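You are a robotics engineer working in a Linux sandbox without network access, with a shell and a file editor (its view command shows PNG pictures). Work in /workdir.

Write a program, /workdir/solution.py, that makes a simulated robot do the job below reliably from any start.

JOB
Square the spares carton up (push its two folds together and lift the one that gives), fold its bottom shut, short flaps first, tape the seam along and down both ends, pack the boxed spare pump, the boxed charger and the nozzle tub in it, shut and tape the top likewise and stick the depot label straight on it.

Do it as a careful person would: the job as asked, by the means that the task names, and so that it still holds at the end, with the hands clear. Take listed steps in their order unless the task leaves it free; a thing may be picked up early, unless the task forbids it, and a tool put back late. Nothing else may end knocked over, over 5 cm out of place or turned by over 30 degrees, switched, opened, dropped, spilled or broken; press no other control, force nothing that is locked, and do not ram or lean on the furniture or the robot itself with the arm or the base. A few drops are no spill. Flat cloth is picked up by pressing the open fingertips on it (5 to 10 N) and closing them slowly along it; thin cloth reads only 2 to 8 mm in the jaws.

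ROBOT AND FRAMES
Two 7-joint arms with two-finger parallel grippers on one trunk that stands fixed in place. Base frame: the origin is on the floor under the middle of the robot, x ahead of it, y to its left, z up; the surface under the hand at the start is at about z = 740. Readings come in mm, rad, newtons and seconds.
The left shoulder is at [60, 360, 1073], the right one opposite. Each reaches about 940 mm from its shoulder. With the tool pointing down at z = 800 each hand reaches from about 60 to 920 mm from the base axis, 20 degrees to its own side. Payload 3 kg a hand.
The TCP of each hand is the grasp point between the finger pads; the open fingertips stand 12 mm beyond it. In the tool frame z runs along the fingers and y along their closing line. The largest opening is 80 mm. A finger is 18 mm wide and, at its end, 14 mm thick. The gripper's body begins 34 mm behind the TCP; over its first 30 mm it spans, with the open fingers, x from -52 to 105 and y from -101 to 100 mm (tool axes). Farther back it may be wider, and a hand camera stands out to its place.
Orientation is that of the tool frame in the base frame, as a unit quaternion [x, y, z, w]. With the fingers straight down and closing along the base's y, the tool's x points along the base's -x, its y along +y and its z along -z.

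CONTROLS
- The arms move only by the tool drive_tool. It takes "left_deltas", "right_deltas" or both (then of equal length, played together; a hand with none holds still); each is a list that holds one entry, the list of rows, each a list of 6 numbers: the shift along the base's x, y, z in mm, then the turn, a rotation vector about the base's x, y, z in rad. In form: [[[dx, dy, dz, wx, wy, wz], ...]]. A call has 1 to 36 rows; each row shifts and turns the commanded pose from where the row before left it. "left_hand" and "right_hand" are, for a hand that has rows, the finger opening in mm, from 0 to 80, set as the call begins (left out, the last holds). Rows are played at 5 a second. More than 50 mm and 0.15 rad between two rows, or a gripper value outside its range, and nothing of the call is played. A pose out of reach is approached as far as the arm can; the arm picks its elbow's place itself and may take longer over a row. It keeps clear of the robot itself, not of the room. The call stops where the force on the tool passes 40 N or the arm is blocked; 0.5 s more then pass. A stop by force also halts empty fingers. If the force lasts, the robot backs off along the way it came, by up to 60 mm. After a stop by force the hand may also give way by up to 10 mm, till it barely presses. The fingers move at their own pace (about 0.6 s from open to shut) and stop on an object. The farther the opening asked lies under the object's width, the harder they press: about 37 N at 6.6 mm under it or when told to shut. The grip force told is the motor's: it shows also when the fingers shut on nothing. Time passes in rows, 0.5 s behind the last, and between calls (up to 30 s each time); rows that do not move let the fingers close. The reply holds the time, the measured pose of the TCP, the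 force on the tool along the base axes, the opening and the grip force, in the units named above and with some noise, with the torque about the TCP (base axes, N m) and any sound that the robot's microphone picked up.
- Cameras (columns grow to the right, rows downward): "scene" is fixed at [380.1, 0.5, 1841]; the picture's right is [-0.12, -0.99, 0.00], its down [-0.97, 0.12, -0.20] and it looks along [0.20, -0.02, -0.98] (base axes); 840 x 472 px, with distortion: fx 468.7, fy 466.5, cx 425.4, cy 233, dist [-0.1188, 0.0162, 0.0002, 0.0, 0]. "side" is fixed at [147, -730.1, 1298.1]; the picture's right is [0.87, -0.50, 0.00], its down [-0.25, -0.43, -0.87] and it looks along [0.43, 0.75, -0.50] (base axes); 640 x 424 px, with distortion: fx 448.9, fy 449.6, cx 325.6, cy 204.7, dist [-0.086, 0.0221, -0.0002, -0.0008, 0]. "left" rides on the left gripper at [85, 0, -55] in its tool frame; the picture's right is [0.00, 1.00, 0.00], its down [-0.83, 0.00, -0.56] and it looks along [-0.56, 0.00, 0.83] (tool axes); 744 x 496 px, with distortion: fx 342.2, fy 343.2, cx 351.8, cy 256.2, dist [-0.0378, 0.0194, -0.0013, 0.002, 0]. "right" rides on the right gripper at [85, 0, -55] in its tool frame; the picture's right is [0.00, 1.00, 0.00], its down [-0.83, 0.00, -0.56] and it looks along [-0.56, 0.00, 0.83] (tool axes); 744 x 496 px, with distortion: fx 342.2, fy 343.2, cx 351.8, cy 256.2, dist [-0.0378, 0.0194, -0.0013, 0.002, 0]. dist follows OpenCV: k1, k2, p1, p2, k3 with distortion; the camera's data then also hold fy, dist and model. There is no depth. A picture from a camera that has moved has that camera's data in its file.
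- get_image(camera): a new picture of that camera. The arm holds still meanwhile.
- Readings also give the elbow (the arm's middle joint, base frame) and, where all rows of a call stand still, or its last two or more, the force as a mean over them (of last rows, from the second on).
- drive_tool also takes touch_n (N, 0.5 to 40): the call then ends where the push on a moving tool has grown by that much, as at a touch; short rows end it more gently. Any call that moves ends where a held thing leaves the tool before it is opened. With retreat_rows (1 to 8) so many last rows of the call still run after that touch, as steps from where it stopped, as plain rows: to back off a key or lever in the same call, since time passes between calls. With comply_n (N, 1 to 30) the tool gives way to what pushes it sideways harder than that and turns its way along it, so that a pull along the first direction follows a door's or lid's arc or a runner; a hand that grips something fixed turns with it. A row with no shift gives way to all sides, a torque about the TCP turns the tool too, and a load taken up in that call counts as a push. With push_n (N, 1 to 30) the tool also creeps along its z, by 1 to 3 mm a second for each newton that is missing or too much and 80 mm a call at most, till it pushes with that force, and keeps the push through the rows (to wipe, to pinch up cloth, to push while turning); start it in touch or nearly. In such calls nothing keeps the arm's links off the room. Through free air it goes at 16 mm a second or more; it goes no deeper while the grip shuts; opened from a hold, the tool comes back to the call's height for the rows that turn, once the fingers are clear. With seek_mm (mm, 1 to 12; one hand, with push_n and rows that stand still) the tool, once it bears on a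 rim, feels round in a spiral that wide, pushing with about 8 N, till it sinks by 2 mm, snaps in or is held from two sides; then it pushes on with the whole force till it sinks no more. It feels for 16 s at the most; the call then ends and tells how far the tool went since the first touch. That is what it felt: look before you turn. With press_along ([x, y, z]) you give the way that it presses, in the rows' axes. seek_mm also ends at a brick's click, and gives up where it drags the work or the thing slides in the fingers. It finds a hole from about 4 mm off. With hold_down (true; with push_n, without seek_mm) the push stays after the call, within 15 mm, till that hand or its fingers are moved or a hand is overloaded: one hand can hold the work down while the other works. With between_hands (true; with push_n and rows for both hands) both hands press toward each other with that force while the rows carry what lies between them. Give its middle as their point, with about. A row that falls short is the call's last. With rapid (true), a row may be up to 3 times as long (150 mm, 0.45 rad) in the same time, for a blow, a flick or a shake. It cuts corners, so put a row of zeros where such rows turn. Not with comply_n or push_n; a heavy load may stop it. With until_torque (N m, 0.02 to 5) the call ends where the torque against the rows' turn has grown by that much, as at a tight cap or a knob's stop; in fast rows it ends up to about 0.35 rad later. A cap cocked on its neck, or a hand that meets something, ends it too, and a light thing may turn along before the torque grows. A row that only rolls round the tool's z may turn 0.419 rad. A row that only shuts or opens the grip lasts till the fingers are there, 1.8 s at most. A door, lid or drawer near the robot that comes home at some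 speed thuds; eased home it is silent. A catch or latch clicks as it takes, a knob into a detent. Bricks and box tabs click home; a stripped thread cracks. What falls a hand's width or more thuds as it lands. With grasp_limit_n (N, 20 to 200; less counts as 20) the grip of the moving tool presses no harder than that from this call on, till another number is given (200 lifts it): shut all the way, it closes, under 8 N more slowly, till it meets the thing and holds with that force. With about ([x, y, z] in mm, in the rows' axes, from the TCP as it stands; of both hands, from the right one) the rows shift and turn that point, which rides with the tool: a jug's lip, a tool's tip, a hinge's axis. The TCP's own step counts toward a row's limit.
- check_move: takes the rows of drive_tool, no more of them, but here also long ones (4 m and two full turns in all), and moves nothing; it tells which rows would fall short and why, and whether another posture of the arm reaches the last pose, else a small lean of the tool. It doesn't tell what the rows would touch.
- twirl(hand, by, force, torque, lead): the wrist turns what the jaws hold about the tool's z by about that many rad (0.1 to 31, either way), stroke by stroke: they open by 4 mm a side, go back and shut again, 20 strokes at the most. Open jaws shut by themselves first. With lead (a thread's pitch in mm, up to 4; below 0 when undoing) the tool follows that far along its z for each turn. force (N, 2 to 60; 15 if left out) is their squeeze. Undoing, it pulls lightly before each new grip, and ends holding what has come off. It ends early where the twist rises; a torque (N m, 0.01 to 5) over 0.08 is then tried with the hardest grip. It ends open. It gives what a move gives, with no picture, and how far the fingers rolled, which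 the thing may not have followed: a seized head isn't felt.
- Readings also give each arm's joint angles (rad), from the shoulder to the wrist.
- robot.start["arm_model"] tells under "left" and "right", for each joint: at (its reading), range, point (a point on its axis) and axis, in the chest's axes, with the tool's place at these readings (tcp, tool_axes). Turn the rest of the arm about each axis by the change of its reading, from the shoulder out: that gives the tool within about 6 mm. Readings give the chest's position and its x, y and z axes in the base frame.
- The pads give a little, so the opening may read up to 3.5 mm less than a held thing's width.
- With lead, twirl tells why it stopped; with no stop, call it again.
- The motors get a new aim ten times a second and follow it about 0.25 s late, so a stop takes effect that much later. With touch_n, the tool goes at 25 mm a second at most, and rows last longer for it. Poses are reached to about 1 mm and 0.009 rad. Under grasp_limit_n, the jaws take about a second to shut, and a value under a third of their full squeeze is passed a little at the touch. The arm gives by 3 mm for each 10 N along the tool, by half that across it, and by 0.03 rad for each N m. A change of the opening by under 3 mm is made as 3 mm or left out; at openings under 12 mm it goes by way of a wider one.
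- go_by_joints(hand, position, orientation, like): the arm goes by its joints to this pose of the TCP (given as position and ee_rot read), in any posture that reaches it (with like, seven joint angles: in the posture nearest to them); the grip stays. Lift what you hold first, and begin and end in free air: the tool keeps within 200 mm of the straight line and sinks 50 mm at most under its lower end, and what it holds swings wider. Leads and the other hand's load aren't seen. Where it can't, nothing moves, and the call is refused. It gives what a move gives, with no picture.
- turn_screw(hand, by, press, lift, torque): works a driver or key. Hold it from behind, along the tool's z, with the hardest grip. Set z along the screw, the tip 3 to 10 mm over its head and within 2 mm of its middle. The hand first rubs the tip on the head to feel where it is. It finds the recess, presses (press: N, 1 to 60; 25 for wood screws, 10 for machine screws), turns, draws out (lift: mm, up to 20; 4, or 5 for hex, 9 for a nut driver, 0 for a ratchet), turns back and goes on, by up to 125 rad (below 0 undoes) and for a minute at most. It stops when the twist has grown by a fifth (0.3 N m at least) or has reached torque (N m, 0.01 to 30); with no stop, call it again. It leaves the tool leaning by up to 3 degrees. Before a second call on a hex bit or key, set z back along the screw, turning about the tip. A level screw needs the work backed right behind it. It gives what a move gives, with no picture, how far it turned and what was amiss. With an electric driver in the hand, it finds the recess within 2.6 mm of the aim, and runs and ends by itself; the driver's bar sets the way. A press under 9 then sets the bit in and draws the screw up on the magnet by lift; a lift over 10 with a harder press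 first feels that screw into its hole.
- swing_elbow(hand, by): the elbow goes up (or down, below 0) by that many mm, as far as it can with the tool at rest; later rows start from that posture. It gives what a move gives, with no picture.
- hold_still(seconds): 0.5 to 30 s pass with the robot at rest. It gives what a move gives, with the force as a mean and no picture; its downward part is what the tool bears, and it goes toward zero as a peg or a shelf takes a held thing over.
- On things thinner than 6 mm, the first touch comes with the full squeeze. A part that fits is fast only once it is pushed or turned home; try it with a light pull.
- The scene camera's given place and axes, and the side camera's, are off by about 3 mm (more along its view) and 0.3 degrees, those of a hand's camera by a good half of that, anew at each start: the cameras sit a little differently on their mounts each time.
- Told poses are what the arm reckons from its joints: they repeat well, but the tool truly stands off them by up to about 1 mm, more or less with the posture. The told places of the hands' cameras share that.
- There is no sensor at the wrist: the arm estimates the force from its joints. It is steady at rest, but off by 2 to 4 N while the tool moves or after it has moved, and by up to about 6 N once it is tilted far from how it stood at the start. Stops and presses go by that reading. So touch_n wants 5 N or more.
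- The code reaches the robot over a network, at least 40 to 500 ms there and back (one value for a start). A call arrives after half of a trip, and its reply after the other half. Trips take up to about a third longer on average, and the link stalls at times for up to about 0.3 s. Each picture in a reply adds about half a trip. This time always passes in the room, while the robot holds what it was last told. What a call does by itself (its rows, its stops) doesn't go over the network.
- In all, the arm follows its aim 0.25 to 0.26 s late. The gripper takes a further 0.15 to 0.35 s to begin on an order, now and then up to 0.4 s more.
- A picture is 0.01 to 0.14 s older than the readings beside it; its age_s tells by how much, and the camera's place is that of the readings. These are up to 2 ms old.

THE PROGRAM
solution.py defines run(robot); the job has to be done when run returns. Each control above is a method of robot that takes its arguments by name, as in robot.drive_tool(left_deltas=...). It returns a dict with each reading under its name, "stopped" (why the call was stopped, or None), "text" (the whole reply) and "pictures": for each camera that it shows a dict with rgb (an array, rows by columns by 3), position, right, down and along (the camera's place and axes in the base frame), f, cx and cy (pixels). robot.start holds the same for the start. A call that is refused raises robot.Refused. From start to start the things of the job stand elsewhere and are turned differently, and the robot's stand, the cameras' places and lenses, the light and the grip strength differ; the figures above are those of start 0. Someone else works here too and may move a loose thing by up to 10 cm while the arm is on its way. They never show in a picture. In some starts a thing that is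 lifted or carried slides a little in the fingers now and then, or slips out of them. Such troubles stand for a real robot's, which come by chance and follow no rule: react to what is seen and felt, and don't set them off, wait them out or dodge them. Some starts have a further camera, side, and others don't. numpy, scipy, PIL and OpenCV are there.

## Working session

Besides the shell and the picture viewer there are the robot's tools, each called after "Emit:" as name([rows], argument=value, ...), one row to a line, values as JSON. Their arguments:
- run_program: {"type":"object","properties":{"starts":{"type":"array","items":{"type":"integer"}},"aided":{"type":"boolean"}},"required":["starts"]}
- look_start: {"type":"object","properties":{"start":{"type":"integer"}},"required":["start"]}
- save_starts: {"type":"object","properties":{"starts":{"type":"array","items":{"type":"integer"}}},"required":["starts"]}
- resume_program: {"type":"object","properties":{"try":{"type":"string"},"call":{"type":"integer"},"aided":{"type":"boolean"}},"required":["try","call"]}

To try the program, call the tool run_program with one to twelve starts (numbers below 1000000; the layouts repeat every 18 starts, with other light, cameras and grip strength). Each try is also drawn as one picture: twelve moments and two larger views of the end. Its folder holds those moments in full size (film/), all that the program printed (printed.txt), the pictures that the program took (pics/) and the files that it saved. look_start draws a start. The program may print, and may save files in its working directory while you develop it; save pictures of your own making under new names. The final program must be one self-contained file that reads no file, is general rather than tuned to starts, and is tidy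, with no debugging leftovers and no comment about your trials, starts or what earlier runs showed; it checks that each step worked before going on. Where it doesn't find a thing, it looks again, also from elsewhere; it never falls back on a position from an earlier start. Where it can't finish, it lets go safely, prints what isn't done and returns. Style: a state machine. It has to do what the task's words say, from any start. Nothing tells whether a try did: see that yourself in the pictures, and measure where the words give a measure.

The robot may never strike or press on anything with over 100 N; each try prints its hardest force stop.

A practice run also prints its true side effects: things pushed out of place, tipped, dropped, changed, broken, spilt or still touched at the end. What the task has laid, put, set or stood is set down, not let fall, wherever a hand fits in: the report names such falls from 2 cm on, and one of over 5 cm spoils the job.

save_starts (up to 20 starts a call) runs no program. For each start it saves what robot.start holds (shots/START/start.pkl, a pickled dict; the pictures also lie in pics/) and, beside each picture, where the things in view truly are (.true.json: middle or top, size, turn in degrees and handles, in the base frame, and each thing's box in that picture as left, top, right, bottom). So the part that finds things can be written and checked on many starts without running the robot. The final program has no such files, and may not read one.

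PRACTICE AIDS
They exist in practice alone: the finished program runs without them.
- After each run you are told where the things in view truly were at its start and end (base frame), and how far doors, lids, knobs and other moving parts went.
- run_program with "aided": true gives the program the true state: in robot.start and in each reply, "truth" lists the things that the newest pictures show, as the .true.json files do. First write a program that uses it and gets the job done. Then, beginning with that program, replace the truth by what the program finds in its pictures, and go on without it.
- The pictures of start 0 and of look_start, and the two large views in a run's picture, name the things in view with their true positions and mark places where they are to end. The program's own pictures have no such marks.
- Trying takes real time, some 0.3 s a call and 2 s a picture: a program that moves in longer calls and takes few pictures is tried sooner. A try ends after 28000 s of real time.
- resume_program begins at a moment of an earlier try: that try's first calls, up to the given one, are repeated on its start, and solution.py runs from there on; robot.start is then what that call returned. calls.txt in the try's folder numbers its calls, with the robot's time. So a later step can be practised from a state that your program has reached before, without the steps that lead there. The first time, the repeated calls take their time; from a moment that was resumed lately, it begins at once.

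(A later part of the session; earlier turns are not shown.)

Emit:
run_program(starts=[60,70,71,72,73,74,76,81,83,84], aided=true)

```text
start 60: the program ran to its end; ended at 1440 s after 683 calls; force stops 0; side effects: none; picture: runs/073_start60/film.png
truly, at the start (base frame, mm): spares carton middle [682.0, -116.0, 742.0], turned -116.0 degrees; boxed spare pump middle [475.0, 37.0, 763.0], turned -11.0 degrees; spares carton inside top [641.0, -97.0, 828.0], turned -116.0 degrees; boxed charger middle [476.0, 232.0, 759.0], turned 160.0 degrees; nozzle tub middle [774.0, -387.0, 759.0], turned -60.0 degrees; depot label middle [626.0, 118.0, 815.0], turned -77.0 degrees; spares carton back bottom flap middle [523.0, -229.0, 752.0], turned to 0.0 degrees (shut 90.0, open 0.0); spares carton right bottom flap middle [512.0, -262.0, 745.0], turned to -0.0 degrees (shut 90.0, open 0.0); spares carton back wall middle [608.0, -269.0, 752.0], turned to 178.0 degrees (shut 90.0, open 0.0); label feeder middle [651.0, 124.0, 777.0], turned -77.0 degrees; spares carton front bottom flap middle [597.0, -75.0, 742.0], turned to 0.0 degrees (shut 90.0, open 0.0); spares carton back top flap middle [693.0, -310.0, 752.0], turned to 0.0 degrees (shut 90.0, open 0.0); spares carton left bottom flap middle [616.0, -45.0, 749.0], turned to 0.0 degrees (shut 90.0, open 0.0); spares carton left wall middle [697.0, -84.0, 749.0], turned to 2.0 degrees (shut 90.0, open 0.0); spares carton front top flap middle [766.0, -157.0, 742.0], turned to 0.0 degrees (shut 90.0, open 0.0); spares carton left top flap middle [778.0, -123.0, 749.0], turned to 0.0 degrees (shut 90.0, open 0.0)
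truly, at the end (base frame, mm): spares carton middle [607.0, -197.0, 792.0], turned -69.0 degrees; boxed spare pump middle [575.0, -306.0, 770.0], turned 17.0 degrees; spares carton inside top [526.0, -229.0, 748.0], turned -69.0 degrees; boxed charger middle [506.0, -139.0, 766.0], turned -152.0 degrees; nozzle tub middle [542.0, -223.0, 762.0], turned -38.0 degrees; depot label middle [567.0, -216.0, 845.0], turned -158.0 degrees; spares carton left top flap middle [498.0, -156.0, 839.0], turned to 90.0 degrees (shut 90.0, open 0.0); spares carton right top flap middle [555.0, -303.0, 839.0], turned to 90.0 degrees (shut 90.0, open 0.0); spares carton left wall middle [482.0, -116.0, 792.0], turned to 89.3 degrees (shut 90.0, open 0.0); spares carton right wall middle [571.0, -343.0, 792.0], turned to 89.3 degrees (shut 90.0, open 0.0); red tape gun middle [620.0, -603.0, 769.0], turned -10.0 degrees; spares carton front top flap middle [567.0, -213.0, 843.0], turned to 90.3 degrees (shut 90.0, open 0.0); spares carton back top flap middle [486.0, -246.0, 843.0], turned to 90.2 degrees (shut 90.0, open 0.0); spares carton left bottom flap middle [498.0, -156.0, 745.0], turned to 89.7 degrees (shut 90.0, open 0.0); spares carton right bottom flap middle [555.0, -303.0, 745.0], turned to 89.7 degrees (shut 90.0, open 0.0); label feeder middle [651.0, 124.0, 777.0], turned -77.0 degrees
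truly, parts that move: spares carton back bottom flap turns from 90 (shut) to 0 (open) degrees: 0 at the start, -2.7 to 90.3 on the way, 90 at the end; spares carton right bottom flap turns from 90 (shut) to 0 (open) degrees: -0 at the start, -0 to 101.7 on the way, 89.7 at the end; spares carton back wall turns from 90 (shut) to 0 (open) degrees: 178 at the start, 50.2 to 178 on the way, 90.7 at the end; spares carton front bottom flap turns from 90 (shut) to 0 (open) degrees: 0 at the start, 0 to 90.3 on the way, 90 at the end; spares carton back top flap turns from 90 (shut) to 0 (open) degrees: 0 at the start, 0 to 90.3 on the way, 90.2 at the end; spares carton left bottom flap turns from 90 (shut) to 0 (open) degrees: 0 at the start, 0 to 99.9 on the way, 89.7 at the end; spares carton left wall turns from 90 (shut) to 0 (open) degrees: 2 at the start, 2 to 129.8 on the way, 89.3 at the end; spares carton front top flap turns from 90 (shut) to 0 (open) degrees: 0 at the start, -4.5 to 90.3 on the way, 90.3 at the end
Trouble in TAPE: the gun has slid in the fingers
Trouble in RETURN_GUN: the gun has not come to lie in its place
Trouble in CHECK_TAPE: no strip runs along the seam and down both ends yet
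Trouble in TAPE: the gun has slid in the fingers
Trouble in RETURN_GUN: the gun has not come to lie in its place
Trouble in CHECK_TAPE: no strip runs along the seam and down both ends yet
Trouble in PACK: the charger slipped out of the left hand
Trouble in PACK: there is no room to push the tub free
Trouble in PACK: the tub slipped out of the right hand
Trouble in TAKE_GUN: the gun slipped out of the right hand
Trouble in CHECK_TAPE: no strip runs along the seam and down both ends yet

start 70: the program ran to its end; ended at 968 s after 355 calls; force stops 0; side effects: none; picture: runs/073_start70/film.png
truly, at the start (base frame, mm): spares carton middle [610.0, -106.0, 742.0], turned -84.0 degrees; boxed spare pump middle [620.0, 175.0, 763.0], turned -1.0 degrees; spares carton inside top [566.0, -111.0, 828.0], turned -84.0 degrees; boxed charger middle [563.0, 286.0, 759.0], turned -125.0 degrees; nozzle tub middle [803.0, -146.0, 759.0], turned 87.0 degrees; depot label middle [767.0, 148.0, 815.0], turned -79.0 degrees; spares carton back bottom flap middle [534.0, -285.0, 752.0], turned to 0.0 degrees (shut 90.0, open 0.0); spares carton back wall middle [627.0, -275.0, 752.0], turned to 178.0 degrees (shut 90.0, open 0.0); spares carton right bottom flap middle [541.0, -319.0, 745.0], turned to -0.0 degrees (shut 90.0, open 0.0); spares carton front bottom flap middle [517.0, -116.0, 742.0], turned to 0.0 degrees (shut 90.0, open 0.0); spares carton right wall middle [630.0, -310.0, 745.0], turned to 2.0 degrees (shut 90.0, open 0.0); spares carton left bottom flap middle [517.0, -80.0, 749.0], turned to 0.0 degrees (shut 90.0, open 0.0); spares carton left wall middle [606.0, -71.0, 749.0], turned to 2.0 degrees (shut 90.0, open 0.0);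 spares carton back top flap middle [720.0, -266.0, 752.0], turned to 0.0 degrees (shut 90.0, open 0.0); spares carton right top flap middle [720.0, -301.0, 745.0], turned to -0.0 degrees (shut 90.0, open 0.0); spares carton front top flap middle [703.0, -97.0, 742.0], turned to 0.0 degrees (shut 90.0, open 0.0)
truly, at the end (base frame, mm): spares carton middle [639.0, -137.0, 792.0], turned -68.0 degrees; boxed spare pump middle [608.0, -247.0, 770.0], turned 18.0 degrees; spares carton inside top [558.0, -170.0, 748.0], turned -68.0 degrees; boxed charger middle [540.0, -79.0, 766.0], turned -154.0 degrees; nozzle tub middle [574.0, -163.0, 762.0], turned -11.0 degrees; depot label middle [597.0, -156.0, 845.0], turned -158.0 degrees; spares carton left top flap middle [529.0, -97.0, 839.0], turned to 90.0 degrees (shut 90.0, open 0.0); spares carton right top flap middle [587.0, -243.0, 839.0], turned to 90.0 degrees (shut 90.0, open 0.0); spares carton left wall middle [513.0, -57.0, 792.0], turned to 89.6 degrees (shut 90.0, open 0.0); red tape gun middle [695.0, -466.0, 769.0], turned -12.0 degrees; spares carton right wall middle [603.0, -283.0, 792.0], turned to 89.6 degrees (shut 90.0, open 0.0); spares carton front top flap middle [599.0, -153.0, 843.0], turned to 90.2 degrees (shut 90.0, open 0.0); spares carton back top flap middle [518.0, -187.0, 843.0], turned to 90.2 degrees (shut 90.0, open 0.0); spares carton left bottom flap middle [529.0, -97.0, 745.0], turned to 89.7 degrees (shut 90.0, open 0.0); spares carton right bottom flap middle [587.0, -243.0, 745.0], turned to 89.7 degrees (shut 90.0, open 0.0); spares carton back wall middle [478.0, -203.0, 792.0], turned to 90.4 degrees (shut 90.0, open 0.0)
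truly, parts that move: spares carton back bottom flap turns from 90 (shut) to 0 (open) degrees: 0 at the start, -2.2 to 90.3 on the way, 90 at the end; spares carton back wall turns from 90 (shut) to 0 (open) degrees: 178 at the start, 49.8 to 178 on the way, 90.4 at the end; spares carton right bottom flap turns from 90 (shut) to 0 (open) degrees: -0 at the start, -0 to 100.5 on the way, 89.7 at the end; spares carton front bottom flap turns from 90 (shut) to 0 (open) degrees: 0 at the start, 0 to 90.3 on the way, 90 at the end; spares carton right wall turns from 90 (shut) to 0 (open) degrees: 2 at the start, 2 to 130.2 on the way, 89.6 at the end; spares carton left bottom flap turns from 90 (shut) to 0 (open) degrees: 0 at the start, 0 to 100.7 on the way, 89.7 at the end; spares carton left wall turns from 90 (shut) to 0 (open) degrees: 2 at the start, 2 to 130.2 on the way, 89.6 at the end; spares carton back top flap turns from 90 (shut) to 0 (open) degrees: 0 at the start, -0.2 to 90.3 on the way, 90.2 at the end

start 71: the program ran to its end; ended at 1109 s after 473 calls; force stops 0; side effects: none; picture: runs/073_start71/film.png
truly, at the start (base frame, mm): spares carton middle [654.0, -130.0, 742.0], turned -66.0 degrees; boxed spare pump middle [505.0, 96.0, 763.0], turned -56.0 degrees; spares carton inside top [613.0, -148.0, 828.0], turned -66.0 degrees; boxed charger middle [563.0, 239.0, 759.0], turned 66.0 degrees; nozzle tub middle [878.0, -17.0, 759.0], turned 66.0 degrees; depot label middle [746.0, 140.0, 815.0], turned -115.0 degrees; spares carton back bottom flap middle [637.0, -323.0, 752.0], turned to 0.0 degrees (shut 90.0, open 0.0); spares carton right bottom flap middle [655.0, -354.0, 745.0], turned to -0.0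 degrees (shut 90.0, open 0.0); spares carton back wall middle [723.0, -285.0, 752.0], turned to 178.0 degrees (shut 90.0, open 0.0); spares carton front bottom flap middle [568.0, -168.0, 742.0], turned to 0.0 degrees (shut 90.0, open 0.0); spares carton left bottom flap middle [558.0, -134.0, 749.0], turned to 0.0 degrees (shut 90.0, open 0.0); spares carton left wall middle [640.0, -98.0, 749.0], turned to 2.0 degrees (shut 90.0, open 0.0); spares carton back top flap middle [809.0, -247.0, 752.0], turned to 0.0 degrees (shut 90.0, open 0.0); spares carton right top flap middle [819.0, -281.0, 745.0], turned to -0.0 degrees (shut 90.0, open 0.0); label feeder middle [769.0, 129.0, 777.0], turned -115.0 degrees; red tape gun middle [696.0, -551.0, 769.0], turned 36.0 degrees
truly, at the end (base frame, mm): spares carton middle [636.0, -147.0, 792.0], turned -69.0 degrees; boxed spare pump middle [606.0, -256.0, 770.0], turned 18.0 degrees; spares carton inside top [555.0, -179.0, 748.0], turned -69.0 degrees; boxed charger middle [535.0, -90.0, 766.0], turned 26.0 degrees; nozzle tub middle [571.0, -175.0, 762.0], turned -53.0 degrees; depot label middle [597.0, -163.0, 845.0], turned -159.0 degrees; spares carton left top flap middle [526.0, -106.0, 839.0], turned to 89.9 degrees (shut 90.0, open 0.0); spares carton right top flap middle [584.0, -252.0, 839.0], turned to 89.9 degrees (shut 90.0, open 0.0); spares carton left wall middle [511.0, -66.0, 792.0], turned to 89.8 degrees (shut 90.0, open 0.0); spares carton right wall middle [599.0, -293.0, 792.0], turned to 89.8 degrees (shut 90.0, open 0.0); red tape gun middle [704.0, -549.0, 769.0], turned 37.0 degrees; spares carton front top flap middle [596.0, -163.0, 843.0], turned to 90.2 degrees (shut 90.0, open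 0.0); spares carton back top flap middle [514.0, -195.0, 843.0], turned to 90.1 degrees (shut 90.0, open 0.0); spares carton left bottom flap middle [526.0, -106.0, 745.0], turned to 89.7 degrees (shut 90.0, open 0.0); spares carton right bottom flap middle [584.0, -252.0, 745.0], turned to 89.7 degrees (shut 90.0, open 0.0); spares carton back wall middle [474.0, -211.0, 792.0], turned to 90.2 degrees (shut 90.0, open 0.0)
truly, parts that move: spares carton back bottom flap turns from 90 (shut) to 0 (open) degrees: 0 at the start, -2.4 to 90.3 on the way, 90 at the end; spares carton right bottom flap turns from 90 (shut) to 0 (open) degrees: -0 at the start, -0 to 100.8 on the way, 89.7 at the end; spares carton back wall turns from 90 (shut) to 0 (open) degrees: 178 at the start, 49.8 to 178 on the way, 90.2 at the end; spares carton front bottom flap turns from 90 (shut) to 0 (open) degrees: 0 at the start, 0 to 90.3 on the way, 90 at the end; spares carton left bottom flap turns from 90 (shut) to 0 (open) degrees: 0 at the start, 0 to 100.9 on the way, 89.7 at the end; spares carton left wall turns from 90 (shut) to 0 (open) degrees: 2 at the start, 2 to 130.2 on the way, 89.8 at the end; spares carton back top flap turns from 90 (shut) to 0 (open) degrees: 0 at the start, 0 to 90.3 on the way, 90.1 at the end; spares carton right top flap turns from 90 (shut) to 0 (open) degrees: -0 at the start, -0 to 101.2 on the way, 89.9 at the end
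Trouble in ARRANGE: the flat carton did not follow the fingers
Trouble in TAPE: the gun has slid in the fingers
Trouble in RETURN_GUN: the gun has not come to lie in its place
Trouble in CHECK_TAPE: go_by_joints was refused: it found no way there; nothing moved

start 72: the program ran to its end; ended at 840 s after 354 calls; force stops 0; side effects: none; picture: runs/073_start72/film.png
truly, at the start (base frame, mm): spares carton middle [527.0, -31.0, 742.0], turned -82.0 degrees; boxed spare pump middle [510.0, 163.0, 763.0], turned -160.0 degrees; spares carton inside top [483.0, -37.0, 828.0], turned -82.0 degrees; boxed charger middle [476.0, 336.0, 759.0], turned 66.0 degrees; nozzle tub middle [757.0, -254.0, 759.0], turned -135.0 degrees; depot label middle [693.0, 227.0, 815.0], turned -57.0 degrees; spares carton back wall middle [549.0, -199.0, 752.0], turned to 178.0 degrees (shut 90.0, open 0.0); spares carton back top flap middle [642.0, -187.0, 752.0], turned to 0.0 degrees (shut 90.0, open 0.0); spares carton back bottom flap middle [456.0, -212.0, 752.0], turned to 0.0 degrees (shut 90.0, open 0.0); spares carton right wall middle [554.0, -234.0, 745.0], turned to 2.0 degrees (shut 90.0, open 0.0); spares carton left wall middle [522.0, 4.0, 749.0], turned to 2.0 degrees (shut 90.0, open 0.0); spares carton right top flap middle [643.0, -222.0, 745.0], turned to -0.0 degrees (shut 90.0, open 0.0); spares carton front top flap middle [620.0, -19.0, 742.0], turned to 0.0 degrees (shut 90.0, open 0.0); spares carton right bottom flap middle [465.0, -246.0, 745.0], turned to -0.0 degrees (shut 90.0, open 0.0); spares carton front bottom flap middle [434.0, -44.0, 742.0], turned to 0.0 degrees (shut 90.0, open 0.0); spares carton left top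 flap middle [611.0, 16.0, 749.0], turned to 0.0 degrees (shut 90.0, open 0.0)
truly, at the end (base frame, mm): spares carton middle [586.0, -124.0, 792.0], turned -68.0 degrees; boxed spare pump middle [556.0, -236.0, 770.0], turned -159.0 degrees; spares carton inside top [506.0, -156.0, 748.0], turned -68.0 degrees; boxed charger middle [486.0, -64.0, 766.0], turned 26.0 degrees; nozzle tub middle [521.0, -148.0, 762.0], turned -113.0 degrees; depot label middle [544.0, -141.0, 845.0], turned -158.0 degrees; spares carton right top flap middle [535.0, -230.0, 839.0], turned to 90.0 degrees (shut 90.0, open 0.0); red tape gun middle [605.0, -454.0, 769.0], turned 4.0 degrees; spares carton left top flap middle [477.0, -83.0, 839.0], turned to 90.0 degrees (shut 90.0, open 0.0); spares carton right wall middle [551.0, -270.0, 792.0], turned to 89.7 degrees (shut 90.0, open 0.0); spares carton left wall middle [461.0, -43.0, 792.0], turned to 89.7 degrees (shut 90.0, open 0.0); spares carton back top flap middle [465.0, -173.0, 843.0], turned to 90.2 degrees (shut 90.0, open 0.0); spares carton front top flap middle [546.0, -140.0, 843.0], turned to 90.3 degrees (shut 90.0, open 0.0); spares carton right bottom flap middle [535.0, -230.0, 745.0], turned to 89.7 degrees (shut 90.0, open 0.0); spares carton left bottom flap middle [477.0, -83.0, 745.0], turned to 89.7 degrees (shut 90.0, open 0.0); spares carton back wall middle [425.0, -189.0, 792.0], turned to 90.3 degrees (shut 90.0, open 0.0)
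truly, parts that move: spares carton back wall turns from 90 (shut) to 0 (open) degrees: 178 at the start, 50.1 to 178 on the way, 90.3 at the end; spares carton back top flap turns from 90 (shut) to 0 (open) degrees: 0 at the start, 0 to 90.3 on the way, 90.2 at the end; spares carton back bottom flap turns from 90 (shut) to 0 (open) degrees: 0 at the start, -2.4 to 90.3 on the way, 90 at the end; spares carton right wall turns from 90 (shut) to 0 (open) degrees: 2 at the start, 2 to 129.9 on the way, 89.7 at the end; spares carton left wall turns from 90 (shut) to 0 (open) degrees: 2 at the start, 2 to 129.9 on the way, 89.7 at the end; spares carton right top flap turns from 90 (shut) to 0 (open) degrees: -0 at the start, -0 to 100.3 on the way, 90 at the end; spares carton front top flap turns from 90 (shut) to 0 (open) degrees: 0 at the start, -4.3 to 90.3 on the way, 90.3 at the end; spares carton right bottom flap turns from 90 (shut) to 0 (open) degrees: -0 at the start, -0 to 100.6 on the way, 89.7 at the end

start 73: the program ran to its end; ended at 1234 s after 602 calls; force stops 0; side effects: none; picture: runs/073_start73/film.png
truly, at the start (base frame, mm): spares carton middle [561.0, -194.0, 742.0], turned -91.0 degrees; boxed spare pump middle [461.0, 113.0, 763.0], turned -61.0 degrees; spares carton inside top [516.0, -193.0, 828.0], turned -91.0 degrees; boxed charger middle [592.0, 45.0, 759.0], turned -126.0 degrees; nozzle tub middle [777.0, -110.0, 759.0], turned 144.0 degrees; depot label middle [770.0, 47.0, 815.0], turned -66.0 degrees; spares carton back bottom flap middle [464.0, -362.0, 752.0], turned to 0.0 degrees (shut 90.0, open 0.0); spares carton front bottom flap middle [467.0, -192.0, 742.0], turned to 0.0 degrees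 (shut 90.0, open 0.0); spares carton left bottom flap middle [471.0, -157.0, 749.0], turned to 0.0 degrees (shut 90.0, open 0.0); spares carton back wall middle [558.0, -364.0, 752.0], turned to 178.0 degrees (shut 90.0, open 0.0); spares carton right bottom flap middle [468.0, -398.0, 745.0], turned to -0.0 degrees (shut 90.0, open 0.0); spares carton left wall middle [561.0, -159.0, 749.0], turned to 2.0 degrees (shut 90.0, open 0.0); spares carton right wall middle [557.0, -399.0, 745.0], turned to 2.0 degrees (shut 90.0, open 0.0); spares carton back top flap middle [652.0, -365.0, 752.0], turned to 0.0 degrees (shut 90.0, open 0.0); spares carton front top flap middle [654.0, -195.0, 742.0], turned to 0.0 degrees (shut 90.0, open 0.0); spares carton left top flap middle [651.0, -160.0, 749.0], turned to 0.0 degrees (shut 90.0, open 0.0)
truly, at the end (base frame, mm): spares carton middle [588.0, -196.0, 792.0], turned -69.0 degrees; boxed spare pump middle [556.0, -304.0, 770.0], turned 16.0 degrees; spares carton inside top [507.0, -227.0, 748.0], turned -69.0 degrees; boxed charger middle [486.0, -133.0, 766.0], turned -158.0 degrees; nozzle tub middle [522.0, -219.0, 762.0], turned 166.0 degrees; depot label middle [547.0, -212.0, 845.0], turned -158.0 degrees; spares carton left top flap middle [478.0, -154.0, 839.0], turned to 90.0 degrees (shut 90.0, open 0.0); spares carton right top flap middle [536.0, -301.0, 839.0], turned to 90.0 degrees (shut 90.0, open 0.0); spares carton left wall middle [463.0, -114.0, 792.0], turned to 89.8 degrees (shut 90.0, open 0.0); spares carton right wall middle [552.0, -341.0, 792.0], turned to 89.8 degrees (shut 90.0, open 0.0); red tape gun middle [637.0, -566.0, 769.0], turned 28.0 degrees; spares carton back top flap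 middle [467.0, -244.0, 843.0], turned to 90.2 degrees (shut 90.0, open 0.0); spares carton front top flap middle [548.0, -211.0, 843.0], turned to 90.3 degrees (shut 90.0, open 0.0); spares carton left bottom flap middle [478.0, -154.0, 745.0], turned to 89.7 degrees (shut 90.0, open 0.0); spares carton right bottom flap middle [536.0, -301.0, 745.0], turned to 89.7 degrees (shut 90.0, open 0.0); spares carton back wall middle [426.0, -259.0, 792.0], turned to 90.2 degrees (shut 90.0, open 0.0)
truly, parts that move: spares carton back bottom flap turns from 90 (shut) to 0 (open) degrees: 0 at the start, -2.3 to 90.3 on the way, 90 at the end; spares carton front bottom flap turns from 90 (shut) to 0 (open) degrees: 0 at the start, 0 to 90.3 on the way, 90 at the end; spares carton left bottom flap turns from 90 (shut) to 0 (open) degrees: 0 at the start, 0 to 99.1 on the way, 89.7 at the end; spares carton back wall turns from 90 (shut) to 0 (open) degrees: 178 at the start, 50.5 to 178 on the way, 90.2 at the end; spares carton right bottom flap turns from 90 (shut) to 0 (open) degrees: -0 at the start, -0 to 101.1 on the way, 89.7 at the end; spares carton left wall turns from 90 (shut) to 0 (open) degrees: 2 at the start, 2 to 129.5 on the way, 89.8 at the end; spares carton right wall turns from 90 (shut) to 0 (open) degrees: 2 at the start, 2 to 129.5 on the way, 89.8 at the end; spares carton back top flap turns from 90 (shut) to 0 (open) degrees: 0 at the start, 0 to 90.3 on the way, 90.2 at the end
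Trouble in FETCH_TUB: the fingers missed the tub
Trouble in TAKE_GUN: the gun slipped out of the right hand
Trouble in RESTORE_GUN: the gun is not seen well enough to be taken
Trouble in CHECK_TAPE: no strip runs along the seam and down both ends yet

start 74: the program ran to its end; ended at 1048 s after 497 calls; force stops 1, the hardest at 40 N; side effects: none; picture: runs/073_start74/film.png
truly, at the start (base frame, mm): spares carton middle [610.0, -65.0, 742.0], turned -90.0 degrees; boxed spare pump middle [562.0, 158.0, 763.0], turned -128.0 degrees; spares carton inside top [565.0, -65.0, 828.0], turned -90.0 degrees; boxed charger middle [599.0, 303.0, 759.0], turned -70.0 degrees; nozzle tub middle [787.0, -53.0, 759.0], turned 13.0 degrees; depot label middle [740.0, 185.0, 815.0], turned -90.0 degrees; spares carton back wall middle [610.0, -235.0, 752.0], turned to 178.0 degrees (shut 90.0, open 0.0); spares carton back top flap middle [704.0, -235.0, 752.0], turned to 0.0 degrees (shut 90.0, open 0.0); spares carton right top flap middle [700.0, -270.0, 745.0], turned to -0.0 degrees (shut 90.0, open 0.0); spares carton right wall middle [610.0, -270.0, 745.0], turned to 2.0 degrees (shut 90.0, open 0.0); label feeder middle [766.0, 185.0, 777.0], turned -90.0 degrees; spares carton front top flap middle [704.0, -65.0, 742.0], turned to 0.0 degrees (shut 90.0, open 0.0); spares carton back bottom flap middle [516.0, -235.0, 752.0], turned to 0.0 degrees (shut 90.0, open 0.0); spares carton left top flap middle [700.0, -30.0, 749.0], turned to 0.0 degrees (shut 90.0, open 0.0); spares carton left wall middle [610.0, -30.0, 749.0], turned to 2.0 degrees (shut 90.0, open 0.0); spares carton right bottom flap middle [520.0, -270.0, 745.0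], turned to -0.0 degrees (shut 90.0, open 0.0)
truly, at the end (base frame, mm): spares carton middle [635.0, -120.0, 792.0], turned -68.0 degrees; boxed spare pump middle [606.0, -231.0, 770.0], turned -160.0 degrees; spares carton inside top [555.0, -153.0, 748.0], turned -68.0 degrees; boxed charger middle [536.0, -62.0, 766.0], turned 26.0 degrees; nozzle tub middle [575.0, -145.0, 762.0], turned -125.0 degrees; depot label middle [596.0, -142.0, 845.0], turned -157.0 degrees; spares carton left top flap middle [525.0, -80.0, 839.0], turned to 89.9 degrees (shut 90.0, open 0.0); spares carton right top flap middle [585.0, -226.0, 839.0], turned to 89.9 degrees (shut 90.0, open 0.0); spares carton left wall middle [509.0, -40.0, 792.0], turned to 89.8 degrees (shut 90.0, open 0.0); spares carton right wall middle [601.0, -266.0, 792.0], turned to 89.8 degrees (shut 90.0, open 0.0); red tape gun middle [652.0, -503.0, 769.0], turned 11.0 degrees; spares carton front top flap middle [595.0, -136.0, 843.0], turned to 90.2 degrees (shut 90.0, open 0.0); spares carton back top flap middle [515.0, -170.0, 843.0], turned to 90.1 degrees (shut 90.0, open 0.0); spares carton left bottom flap middle [525.0, -80.0, 745.0], turned to 89.7 degrees (shut 90.0, open 0.0); spares carton right bottom flap middle [585.0, -226.0, 745.0], turned to 89.7 degrees (shut 90.0, open 0.0); spares carton back wall middle [475.0, -186.0, 792.0], turned to 90.2 degrees (shut 90.0, open 0.0)
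truly, parts that move: spares carton back wall turns from 90 (shut) to 0 (open) degrees: 178 at the start, 50.1 to 178 on the way, 90.2 at the end; spares carton back top flap turns from 90 (shut) to 0 (open) degrees: 0 at the start, 0 to 90.3 on the way, 90.1 at the end; spares carton right top flap turns from 90 (shut) to 0 (open) degrees: -0 at the start, -0 to 101 on the way, 89.9 at the end; spares carton right wall turns from 90 (shut) to 0 (open) degrees: 2 at the start, 2 to 129.9 on the way, 89.8 at the end; spares carton front top flap turns from 90 (shut) to 0 (open) degrees: 0 at the start, -3.4 to 90.3 on the way, 90.2 at the end; spares carton back bottom flap turns from 90 (shut) to 0 (open) degrees: 0 at the start, -2.5 to 90.3 on the way, 90 at the end; spares carton left top flap turns from 90 (shut) to 0 (open) degrees: 0 at the start, 0 to 100.2 on the way, 89.9 at the end; spares carton left wall turns from 90 (shut) to 0 (open) degrees: 2 at the start, 2 to 129.9 on the way, 89.8 at the end
Trouble in PACK: the fingers missed the tub
Trouble in PACK: go_by_joints was refused: it found no way there; nothing moved
Trouble in TAKE_GUN: stopped in row 10 (right hand): the force on the tool passed its limit at 40 N (the readings are from after the stop); the commanded pose is now the measured one
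Trouble in RETURN_GUN: the gun has not come to lie in its place
Trouble in CHECK_TAPE: no strip runs along the seam and down both ends yet

start 76: the program ran to its end; ended at 852 s after 353 calls; force stops 0; side effects: none; picture: runs/073_start76/film.png
truly, at the start (base frame, mm): spares carton middle [504.0, -127.0, 742.0], turned -64.0 degrees; boxed spare pump middle [473.0, 117.0, 763.0], turned 123.0 degrees; spares carton inside top [464.0, -147.0, 828.0], turned -64.0 degrees; boxed charger middle [464.0, 274.0, 759.0], turned -158.0 degrees; nozzle tub middle [723.0, -50.0, 759.0], turned -28.0 degrees; depot label middle [653.0, 165.0, 815.0], turned -109.0 degrees; label feeder middle [678.0, 157.0, 777.0], turned -109.0 degrees; spares carton back wall middle [580.0, -279.0, 752.0], turned to 178.0 degrees (shut 90.0, open 0.0); spares carton back top flap middle [664.0, -237.0, 752.0], turned to 0.0 degrees (shut 90.0, open 0.0); spares carton left wall middle [489.0, -95.0, 749.0], turned to 2.0 degrees (shut 90.0, open 0.0); spares carton front top flap middle [588.0, -85.0, 742.0], turned to 0.0 degrees (shut 90.0, open 0.0); spares carton left top flap middle [569.0, -55.0, 749.0], turned to 0.0 degrees (shut 90.0, open 0.0); spares carton right wall middle [596.0, -310.0, 745.0], turned to 2.0 degrees (shut 90.0, open 0.0); spares carton back bottom flap middle [496.0, -321.0, 752.0], turned to 0.0 degrees (shut 90.0, open 0.0); spares carton front bottom flap middle [420.0, -169.0, 742.0], turned to 0.0 degrees (shut 90.0, open 0.0); spares carton right top flap middle [676.0, -270.0, 745.0], turned to -0.0 degrees (shut 90.0, open 0.0)
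truly, at the end (base frame, mm): spares carton middle [621.0, -153.0, 792.0], turned -68.0 degrees; boxed spare pump middle [589.0, -263.0, 770.0], turned -162.0 degrees; spares carton inside top [540.0, -186.0, 748.0], turned -68.0 degrees; boxed charger middle [521.0, -95.0, 766.0], turned -154.0 degrees; nozzle tub middle [556.0, -182.0, 762.0], turned 153.0 degrees; depot label middle [580.0, -172.0, 845.0], turned -159.0 degrees; spares carton left top flap middle [511.0, -113.0, 839.0], turned to 90.0 degrees (shut 90.0, open 0.0); spares carton right top flap middle [570.0, -259.0, 839.0], turned to 90.0 degrees (shut 90.0, open 0.0); spares carton left wall middle [494.0, -73.0, 792.0], turned to 89.7 degrees (shut 90.0, open 0.0); spares carton right wall middle [586.0, -299.0, 792.0], turned to 89.7 degrees (shut 90.0, open 0.0); red tape gun middle [612.0, -570.0, 769.0], turned -9.0 degrees; spares carton front top flap middle [581.0, -169.0, 843.0], turned to 90.2 degrees (shut 90.0, open 0.0); spares carton back top flap middle [500.0, -203.0, 843.0], turned to 90.2 degrees (shut 90.0, open 0.0); spares carton left bottom flap middle [511.0, -113.0, 745.0], turned to 89.7 degrees (shut 90.0, open 0.0); spares carton right bottom flap middle [570.0, -259.0, 745.0], turned to 89.7 degrees (shut 90.0, open 0.0); label feeder middle [678.0, 157.0, 777.0], turned -109.0 degrees
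truly, parts that move: spares carton back wall turns from 90 (shut) to 0 (open) degrees: 178 at the start, 50.8 to 178 on the way, 90.3 at the end; spares carton back top flap turns from 90 (shut) to 0 (open) degrees: 0 at the start, 0 to 90.3 on the way, 90.2 at the end; spares carton left wall turns from 90 (shut) to 0 (open) degrees: 2 at the start, 2 to 129.2 on the way, 89.7 at the end; spares carton front top flap turns from 90 (shut) to 0 (open) degrees: 0 at the start, -3.2 to 90.3 on the way, 90.2 at the end; spares carton left top flap turns from 90 (shut) to 0 (open) degrees: 0 at the start, 0 to 100.4 on the way, 90 at the end; spares carton right wall turns from 90 (shut) to 0 (open) degrees: 2 at the start, 2 to 129.2 on the way, 89.7 at the end; spares carton back bottom flap turns from 90 (shut) to 0 (open) degrees: 0 at the start, -2.4 to 90.3 on the way, 90 at the end; spares carton front bottom flap turns from 90 (shut) to 0 (open) degrees: 0 at the start, 0 to 90.3 on the way, 90 at the end

start 81: the program ran to its end; ended at 971 s after 366 calls; force stops 0; side effects: none; picture: runs/073_start81/film.png
truly, at the start (base frame, mm): spares carton middle [580.0, -140.0, 742.0], turned -94.0 degrees; boxed spare pump middle [470.0, 117.0, 763.0], turned 96.0 degrees; spares carton inside top [535.0, -137.0, 828.0], turned -94.0 degrees; boxed charger middle [584.0, 188.0, 759.0], turned 28.0 degrees; nozzle tub middle [836.0, -208.0, 759.0], turned 76.0 degrees; depot label middle [704.0, 157.0, 815.0], turned -112.0 degrees; label feeder middle [729.0, 148.0, 777.0], turned -112.0 degrees; spares carton back bottom flap middle [474.0, -303.0, 752.0], turned to 0.0 degrees (shut 90.0, open 0.0); spares carton back wall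 middle [568.0, -310.0, 752.0], turned to 178.0 degrees (shut 90.0, open 0.0); spares carton right bottom flap middle [476.0, -339.0, 745.0], turned to -0.0 degrees (shut 90.0, open 0.0); spares carton back top flap middle [661.0, -317.0, 752.0], turned to 0.0 degrees (shut 90.0, open 0.0); spares carton front bottom flap middle [486.0, -134.0, 742.0], turned to 0.0 degrees (shut 90.0, open 0.0); spares carton left bottom flap middle [493.0, -99.0, 749.0], turned to 0.0 degrees (shut 90.0, open 0.0); spares carton left wall middle [582.0, -105.0, 749.0], turned to 2.0 degrees (shut 90.0, open 0.0); spares carton front top flap middle [673.0, -147.0, 742.0], turned to 0.0 degrees (shut 90.0, open 0.0); spares carton left top flap middle [672.0, -112.0, 749.0], turned to 0.0 degrees (shut 90.0, open 0.0)
truly, at the end (base frame, mm): spares carton middle [617.0, -152.0, 792.0], turned -68.0 degrees; boxed spare pump middle [589.0, -265.0, 770.0], turned -158.0 degrees; spares carton inside top [536.0, -185.0, 748.0], turned -68.0 degrees; boxed charger middle [517.0, -97.0, 766.0], turned -154.0 degrees; nozzle tub middle [553.0, -182.0, 762.0], turned -22.0 degrees; depot label middle [577.0, -170.0, 845.0], turned -158.0 degrees; spares carton left top flap middle [507.0, -113.0, 839.0], turned to 90.0 degrees (shut 90.0, open 0.0); spares carton right top flap middle [566.0, -259.0, 839.0], turned to 90.0 degrees (shut 90.0, open 0.0); spares carton left wall middle [490.0, -73.0, 792.0], turned to 89.6 degrees (shut 90.0, open 0.0); spares carton right wall middle [582.0, -299.0, 792.0], turned to 89.6 degrees (shut 90.0, open 0.0); red tape gun middle [655.0, -565.0, 769.0], turned 3.0 degrees; spares carton front top flap middle [577.0, -169.0, 843.0], turned to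 90.2 degrees (shut 90.0, open 0.0); spares carton back top flap middle [496.0, -203.0, 843.0], turned to 90.2 degrees (shut 90.0, open 0.0); spares carton left bottom flap middle [507.0, -113.0, 745.0], turned to 89.7 degrees (shut 90.0, open 0.0); spares carton right bottom flap middle [566.0, -259.0, 745.0], turned to 89.7 degrees (shut 90.0, open 0.0); spares carton back wall middle [456.0, -219.0, 792.0], turned to 90.4 degrees (shut 90.0, open 0.0)
truly, parts that move: spares carton back bottom flap turns from 90 (shut) to 0 (open) degrees: 0 at the start, -2.5 to 90.3 on the way, 90 at the end; spares carton back wall turns from 90 (shut) to 0 (open) degrees: 178 at the start, 50 to 178 on the way, 90.4 at the end; spares carton right bottom flap turns from 90 (shut) to 0 (open) degrees: -0 at the start, -0 to 101 on the way, 89.7 at the end; spares carton back top flap turns from 90 (shut) to 0 (open) degrees: 0 at the start, 0 to 90.3 on the way, 90.2 at the end; spares carton front bottom flap turns from 90 (shut) to 0 (open) degrees: 0 at the start, 0 to 90.3 on the way, 90 at the end; spares carton left bottom flap turns from 90 (shut) to 0 (open) degrees: 0 at the start, 0 to 101 on the way, 89.7 at the end; spares carton left wall turns from 90 (shut) to 0 (open) degrees: 2 at the start, 2 to 130 on the way, 89.6 at the end; spares carton front top flap turns from 90 (shut) to 0 (open) degrees: 0 at the start, -4.6 to 90.3 on the way, 90.2 at the end

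start 83: the program ran to its end; ended at 891 s after 410 calls; force stops 0; side effects: none; picture: runs/073_start83/film.png
truly, at the start (base frame, mm): spares carton middle [589.0, -133.0, 742.0], turned -76.0 degrees; boxed spare pump middle [528.0, 69.0, 763.0], turned -168.0 degrees; spares carton inside top [546.0, -143.0, 828.0], turned -76.0 degrees; boxed charger middle [530.0, 209.0, 759.0], turned -66.0 degrees; nozzle tub middle [822.0, -215.0, 759.0], turned 66.0 degrees; depot label middle [799.0, 106.0, 815.0], turned -65.0 degrees; spares carton back wall middle [629.0, -298.0, 752.0], turned to 178.0 degrees (shut 90.0, open 0.0); spares carton right wall middle [637.0, -332.0, 745.0], turned to 2.0 degrees (shut 90.0, open 0.0); spares carton back bottom flap middle [538.0, -320.0, 752.0], turned to 0.0 degrees (shut 90.0, open 0.0); spares carton right bottom flap middle [550.0, -353.0, 745.0], turned to -0.0 degrees (shut 90.0, open 0.0); spares carton back top flap middle [720.0, -276.0, 752.0], turned to 0.0 degrees (shut 90.0, open 0.0); spares carton right top flap middle [725.0, -311.0, 745.0], turned to -0.0 degrees (shut 90.0, open 0.0); red tape gun middle [693.0, -507.0, 769.0], turned 13.0 degrees; label feeder middle [823.0, 117.0, 777.0], turned -65.0 degrees; spares carton front bottom flap middle [498.0, -155.0, 742.0], turned to 0.0 degrees (shut 90.0, open 0.0); spares carton left wall middle [581.0, -99.0, 749.0], turned to 2.0 degrees (shut 90.0, open 0.0)
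truly, at the end (base frame, mm): spares carton middle [639.0, -154.0, 792.0], turned -68.0 degrees; boxed spare pump middle [606.0, -265.0, 770.0], turned -161.0 degrees; spares carton inside top [558.0, -185.0, 748.0], turned -68.0 degrees; boxed charger middle [539.0, -96.0, 766.0], turned 26.0 degrees; nozzle tub middle [574.0, -180.0, 762.0], turned 128.0 degrees; depot label middle [599.0, -172.0, 845.0], turned -158.0 degrees; spares carton left top flap middle [529.0, -113.0, 839.0], turned to 90.0 degrees (shut 90.0, open 0.0); spares carton right top flap middle [587.0, -259.0, 839.0], turned to 90.0 degrees (shut 90.0, open 0.0); spares carton left wall middle [513.0, -72.0, 792.0], turned to 89.8 degrees (shut 90.0, open 0.0); spares carton right wall middle [603.0, -299.0, 792.0], turned to 89.8 degrees (shut 90.0, open 0.0); red tape gun middle [695.0, -508.0, 769.0], turned 13.0 degrees; spares carton front top flap middle [598.0, -169.0, 843.0], turned to 90.2 degrees (shut 90.0, open 0.0); spares carton back top flap middle [517.0, -202.0, 843.0], turned to 90.2 degrees (shut 90.0, open 0.0); spares carton left bottom flap middle [529.0, -113.0, 745.0], turned to 89.7 degrees (shut 90.0, open 0.0); spares carton right bottom flap middle [587.0, -259.0, 745.0], turned to 89.7 degrees (shut 90.0, open 0.0); spares carton back wall middle [477.0, -218.0, 792.0], turned to 90.2 degrees (shut 90.0, open 0.0)
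truly, parts that move: spares carton back wall turns from 90 (shut) to 0 (open) degrees: 178 at the start, 50.1 to 178 on the way, 90.2 at the end; spares carton right wall turns from 90 (shut) to 0 (open) degrees: 2 at the start, 2 to 129.9 on the way, 89.8 at the end; spares carton back bottom flap turns from 90 (shut) to 0 (open) degrees: 0 at the start, -2.2 to 90.3 on the way, 90 at the end; spares carton right bottom flap turns from 90 (shut) to 0 (open) degrees: -0 at the start, -0 to 99.5 on the way, 89.7 at the end; spares carton back top flap turns from 90 (shut) to 0 (open) degrees: 0 at the start, -0.3 to 90.3 on the way, 90.2 at the end; spares carton right top flap turns from 90 (shut) to 0 (open) degrees: -0 at the start, -0 to 100.6 on the way, 90 at the end; spares carton front bottom flap turns from 90 (shut) to 0 (open) degrees: 0 at the start, 0 to 90.3 on the way, 90 at the end; spares carton left wall turns from 90 (shut) to 0 (open) degrees: 2 at the start, 2 to 129.9 on the way, 89.8 at the end
Trouble in ARRANGE: the flat carton did not follow the fingers

start 84: the program ran to its end; ended at 965 s after 409 calls; force stops 0; side effects: none; picture: runs/073_start84/film.png
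truly, at the start (base frame, mm): spares carton middle [664.0, -154.0, 742.0], turned -92.0 degrees; boxed spare pump middle [531.0, 89.0, 763.0], turned -53.0 degrees; spares carton inside top [619.0, -152.0, 828.0], turned -92.0 degrees; boxed charger middle [663.0, 155.0, 759.0], turned 98.0 degrees; nozzle tub middle [847.0, -250.0, 759.0], turned 65.0 degrees; depot label middle [772.0, 83.0, 815.0], turned -95.0 degrees; spares carton back bottom flap middle [564.0, -320.0, 752.0], turned to 0.0 degrees (shut 90.0, open 0.0); spares carton right bottom flap middle [567.0, -356.0, 745.0], turned to -0.0 degrees (shut 90.0, open 0.0); spares carton back wall middle [658.0, -324.0, 752.0], turned to 178.0 degrees (shut 90.0, open 0.0); spares carton front bottom flap middle [570.0, -151.0, 742.0], turned to 0.0 degrees (shut 90.0, open 0.0); spares carton right wall middle [657.0, -359.0, 745.0], turned to 2.0 degrees (shut 90.0, open 0.0); spares carton left bottom flap middle [575.0, -116.0, 749.0], turned to 0.0 degrees (shut 90.0, open 0.0); spares carton left wall middle [665.0, -119.0, 749.0], turned to 2.0 degrees (shut 90.0, open 0.0); spares carton back top flap middle [752.0, -327.0, 752.0], turned to 0.0 degrees (shut 90.0, open 0.0); spares carton right top flap middle [747.0, -362.0, 745.0], turned to -0.0 degrees (shut 90.0, open 0.0); spares carton front top flap middle [758.0, -157.0, 742.0], turned to 0.0 degrees (shut 90.0, open 0.0)
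truly, at the end (base frame, mm): spares carton middle [636.0, -154.0, 792.0], turned -69.0 degrees; boxed spare pump middle [606.0, -265.0, 770.0], turned 20.0 degrees; spares carton inside top [555.0, -186.0, 748.0], turned -69.0 degrees; boxed charger middle [546.0, -94.0, 766.0], turned -159.0 degrees; nozzle tub middle [569.0, -178.0, 762.0], turned -33.0 degrees; depot label middle [596.0, -170.0, 845.0], turned -158.0 degrees; spares carton right top flap middle [583.0, -260.0, 839.0], turned to 90.0 degrees (shut 90.0, open 0.0); spares carton left top flap middle [526.0, -113.0, 839.0], turned to 90.0 degrees (shut 90.0, open 0.0); spares carton right wall middle [599.0, -300.0, 792.0], turned to 89.6 degrees (shut 90.0, open 0.0); spares carton left wall middle [510.0, -73.0, 792.0], turned to 89.6 degrees (shut 90.0, open 0.0); red tape gun middle [719.0, -517.0, 769.0], turned 5.0 degrees; spares carton back top flap middle [514.0, -203.0, 843.0], turned to 90.2 degrees (shut 90.0, open 0.0); spares carton front top flap middle [595.0, -170.0, 843.0], turned to 90.2 degrees (shut 90.0, open 0.0); spares carton right bottom flap middle [583.0, -260.0, 745.0], turned to 89.7 degrees (shut 90.0, open 0.0); spares carton left bottom flap middle [526.0, -113.0, 745.0], turned to 89.7 degrees (shut 90.0, open 0.0); spares carton back wall middle [474.0, -218.0, 792.0], turned to 90.4 degrees (shut 90.0, open 0.0)
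truly, parts that move: spares carton back bottom flap turns from 90 (shut) to 0 (open) degrees: 0 at the start, -2.7 to 90.3 on the way, 90 at the end; spares carton right bottom flap turns from 90 (shut) to 0 (open) degrees: -0 at the start, -0 to 100.6 on the way, 89.7 at the end; spares carton back wall turns from 90 (shut) to 0 (open) degrees: 178 at the start, 49.7 to 178 on the way, 90.4 at the end; spares carton front bottom flap turns from 90 (shut) to 0 (open) degrees: 0 at the start, 0 to 90.3 on the way, 90 at the end; spares carton right wall turns from 90 (shut) to 0 (open) degrees: 2 at the start, 2 to 130.3 on the way, 89.6 at the end; spares carton left bottom flap turns from 90 (shut) to 0 (open) degrees: 0 at the start, 0 to 100.9 on the way, 89.7 at the end; spares carton left wall turns from 90 (shut) to 0 (open) degrees: 2 at the start, 2 to 130.3 on the way, 89.6 at the end; spares carton back top flap turns from 90 (shut) to 0 (open) degrees: 0 at the start, 0 to 90.3 on the way, 90.2 at the end
Trouble in FETCH_TUB: the fingers missed the tub
```

```bash
cd /workdir && ls && wc -l src/*.py && cat build.py && ls -d */ | head -50
```

```text
build.py
ctx.sh
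dev.py
forces.py
kin.py
last.sh
lg.sh
mock.py
mock_extra.py
mont.py
pics
rp.py
runs
shots
solution.py
src
start0
tmp
vw.py
   235 src/p1_geom.py
   353 src/p2_see.py
   175 src/p3_arms.py
   357 src/p4_plan.py
   873 src/p5_job.py
   108 src/tail.py
     7 src/x_a.py
   132 src/x_base.py
    13 src/x_tape.py
  2253 total
#!/usr/bin/env python3
"""build.py [final] [from=RUN:INDEX] [until=state] [goto=STATE] [x=file]"""
import sys,glob,pickle,base64
A=dict(a.split('=') if '=' in a else (a,1) for a in sys.argv[1:])
src=''.join(open(f).read() for f in sorted(glob.glob('/workdir/src/p[1-9]_*.py')))
if 'final' not in A:
    C=dict(trace='find_thing fit_lying fit_standing plan_flat plan_standing plan_far_grasp plan_tub_spot mount_error find_table_edge fit_held_gun tape_cover find_inside plan_gun_shift plan_push label_hangs gun_slide find_stuck_label'.split(),until=A.get('until'),goto=A.get('goto'))
    if 'from' in A:
        r,i=A['from'].split(':'); d=glob.glob('/workdir/runs/'+r+'*')[0]; s=pickle.load(open(d+'/states.pkl','rb'))[int(i)]
        C.update(call=s['n'],state=base64.b64encode(pickle.dumps(s)).decode()); print('resume',d.split('/')[-1],'call',s['n'],s['name'])
    src+='\n\nCFG = %r\n'%C+open('/workdir/src/tail.py').read()
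    if 'x' in A: src+=open(A['x']).read()
open('/workdir/solution.py','w').write(src); compile(src,'solution.py','exec')
pics/
runs/
shots/
src/
start0/
tmp/
```

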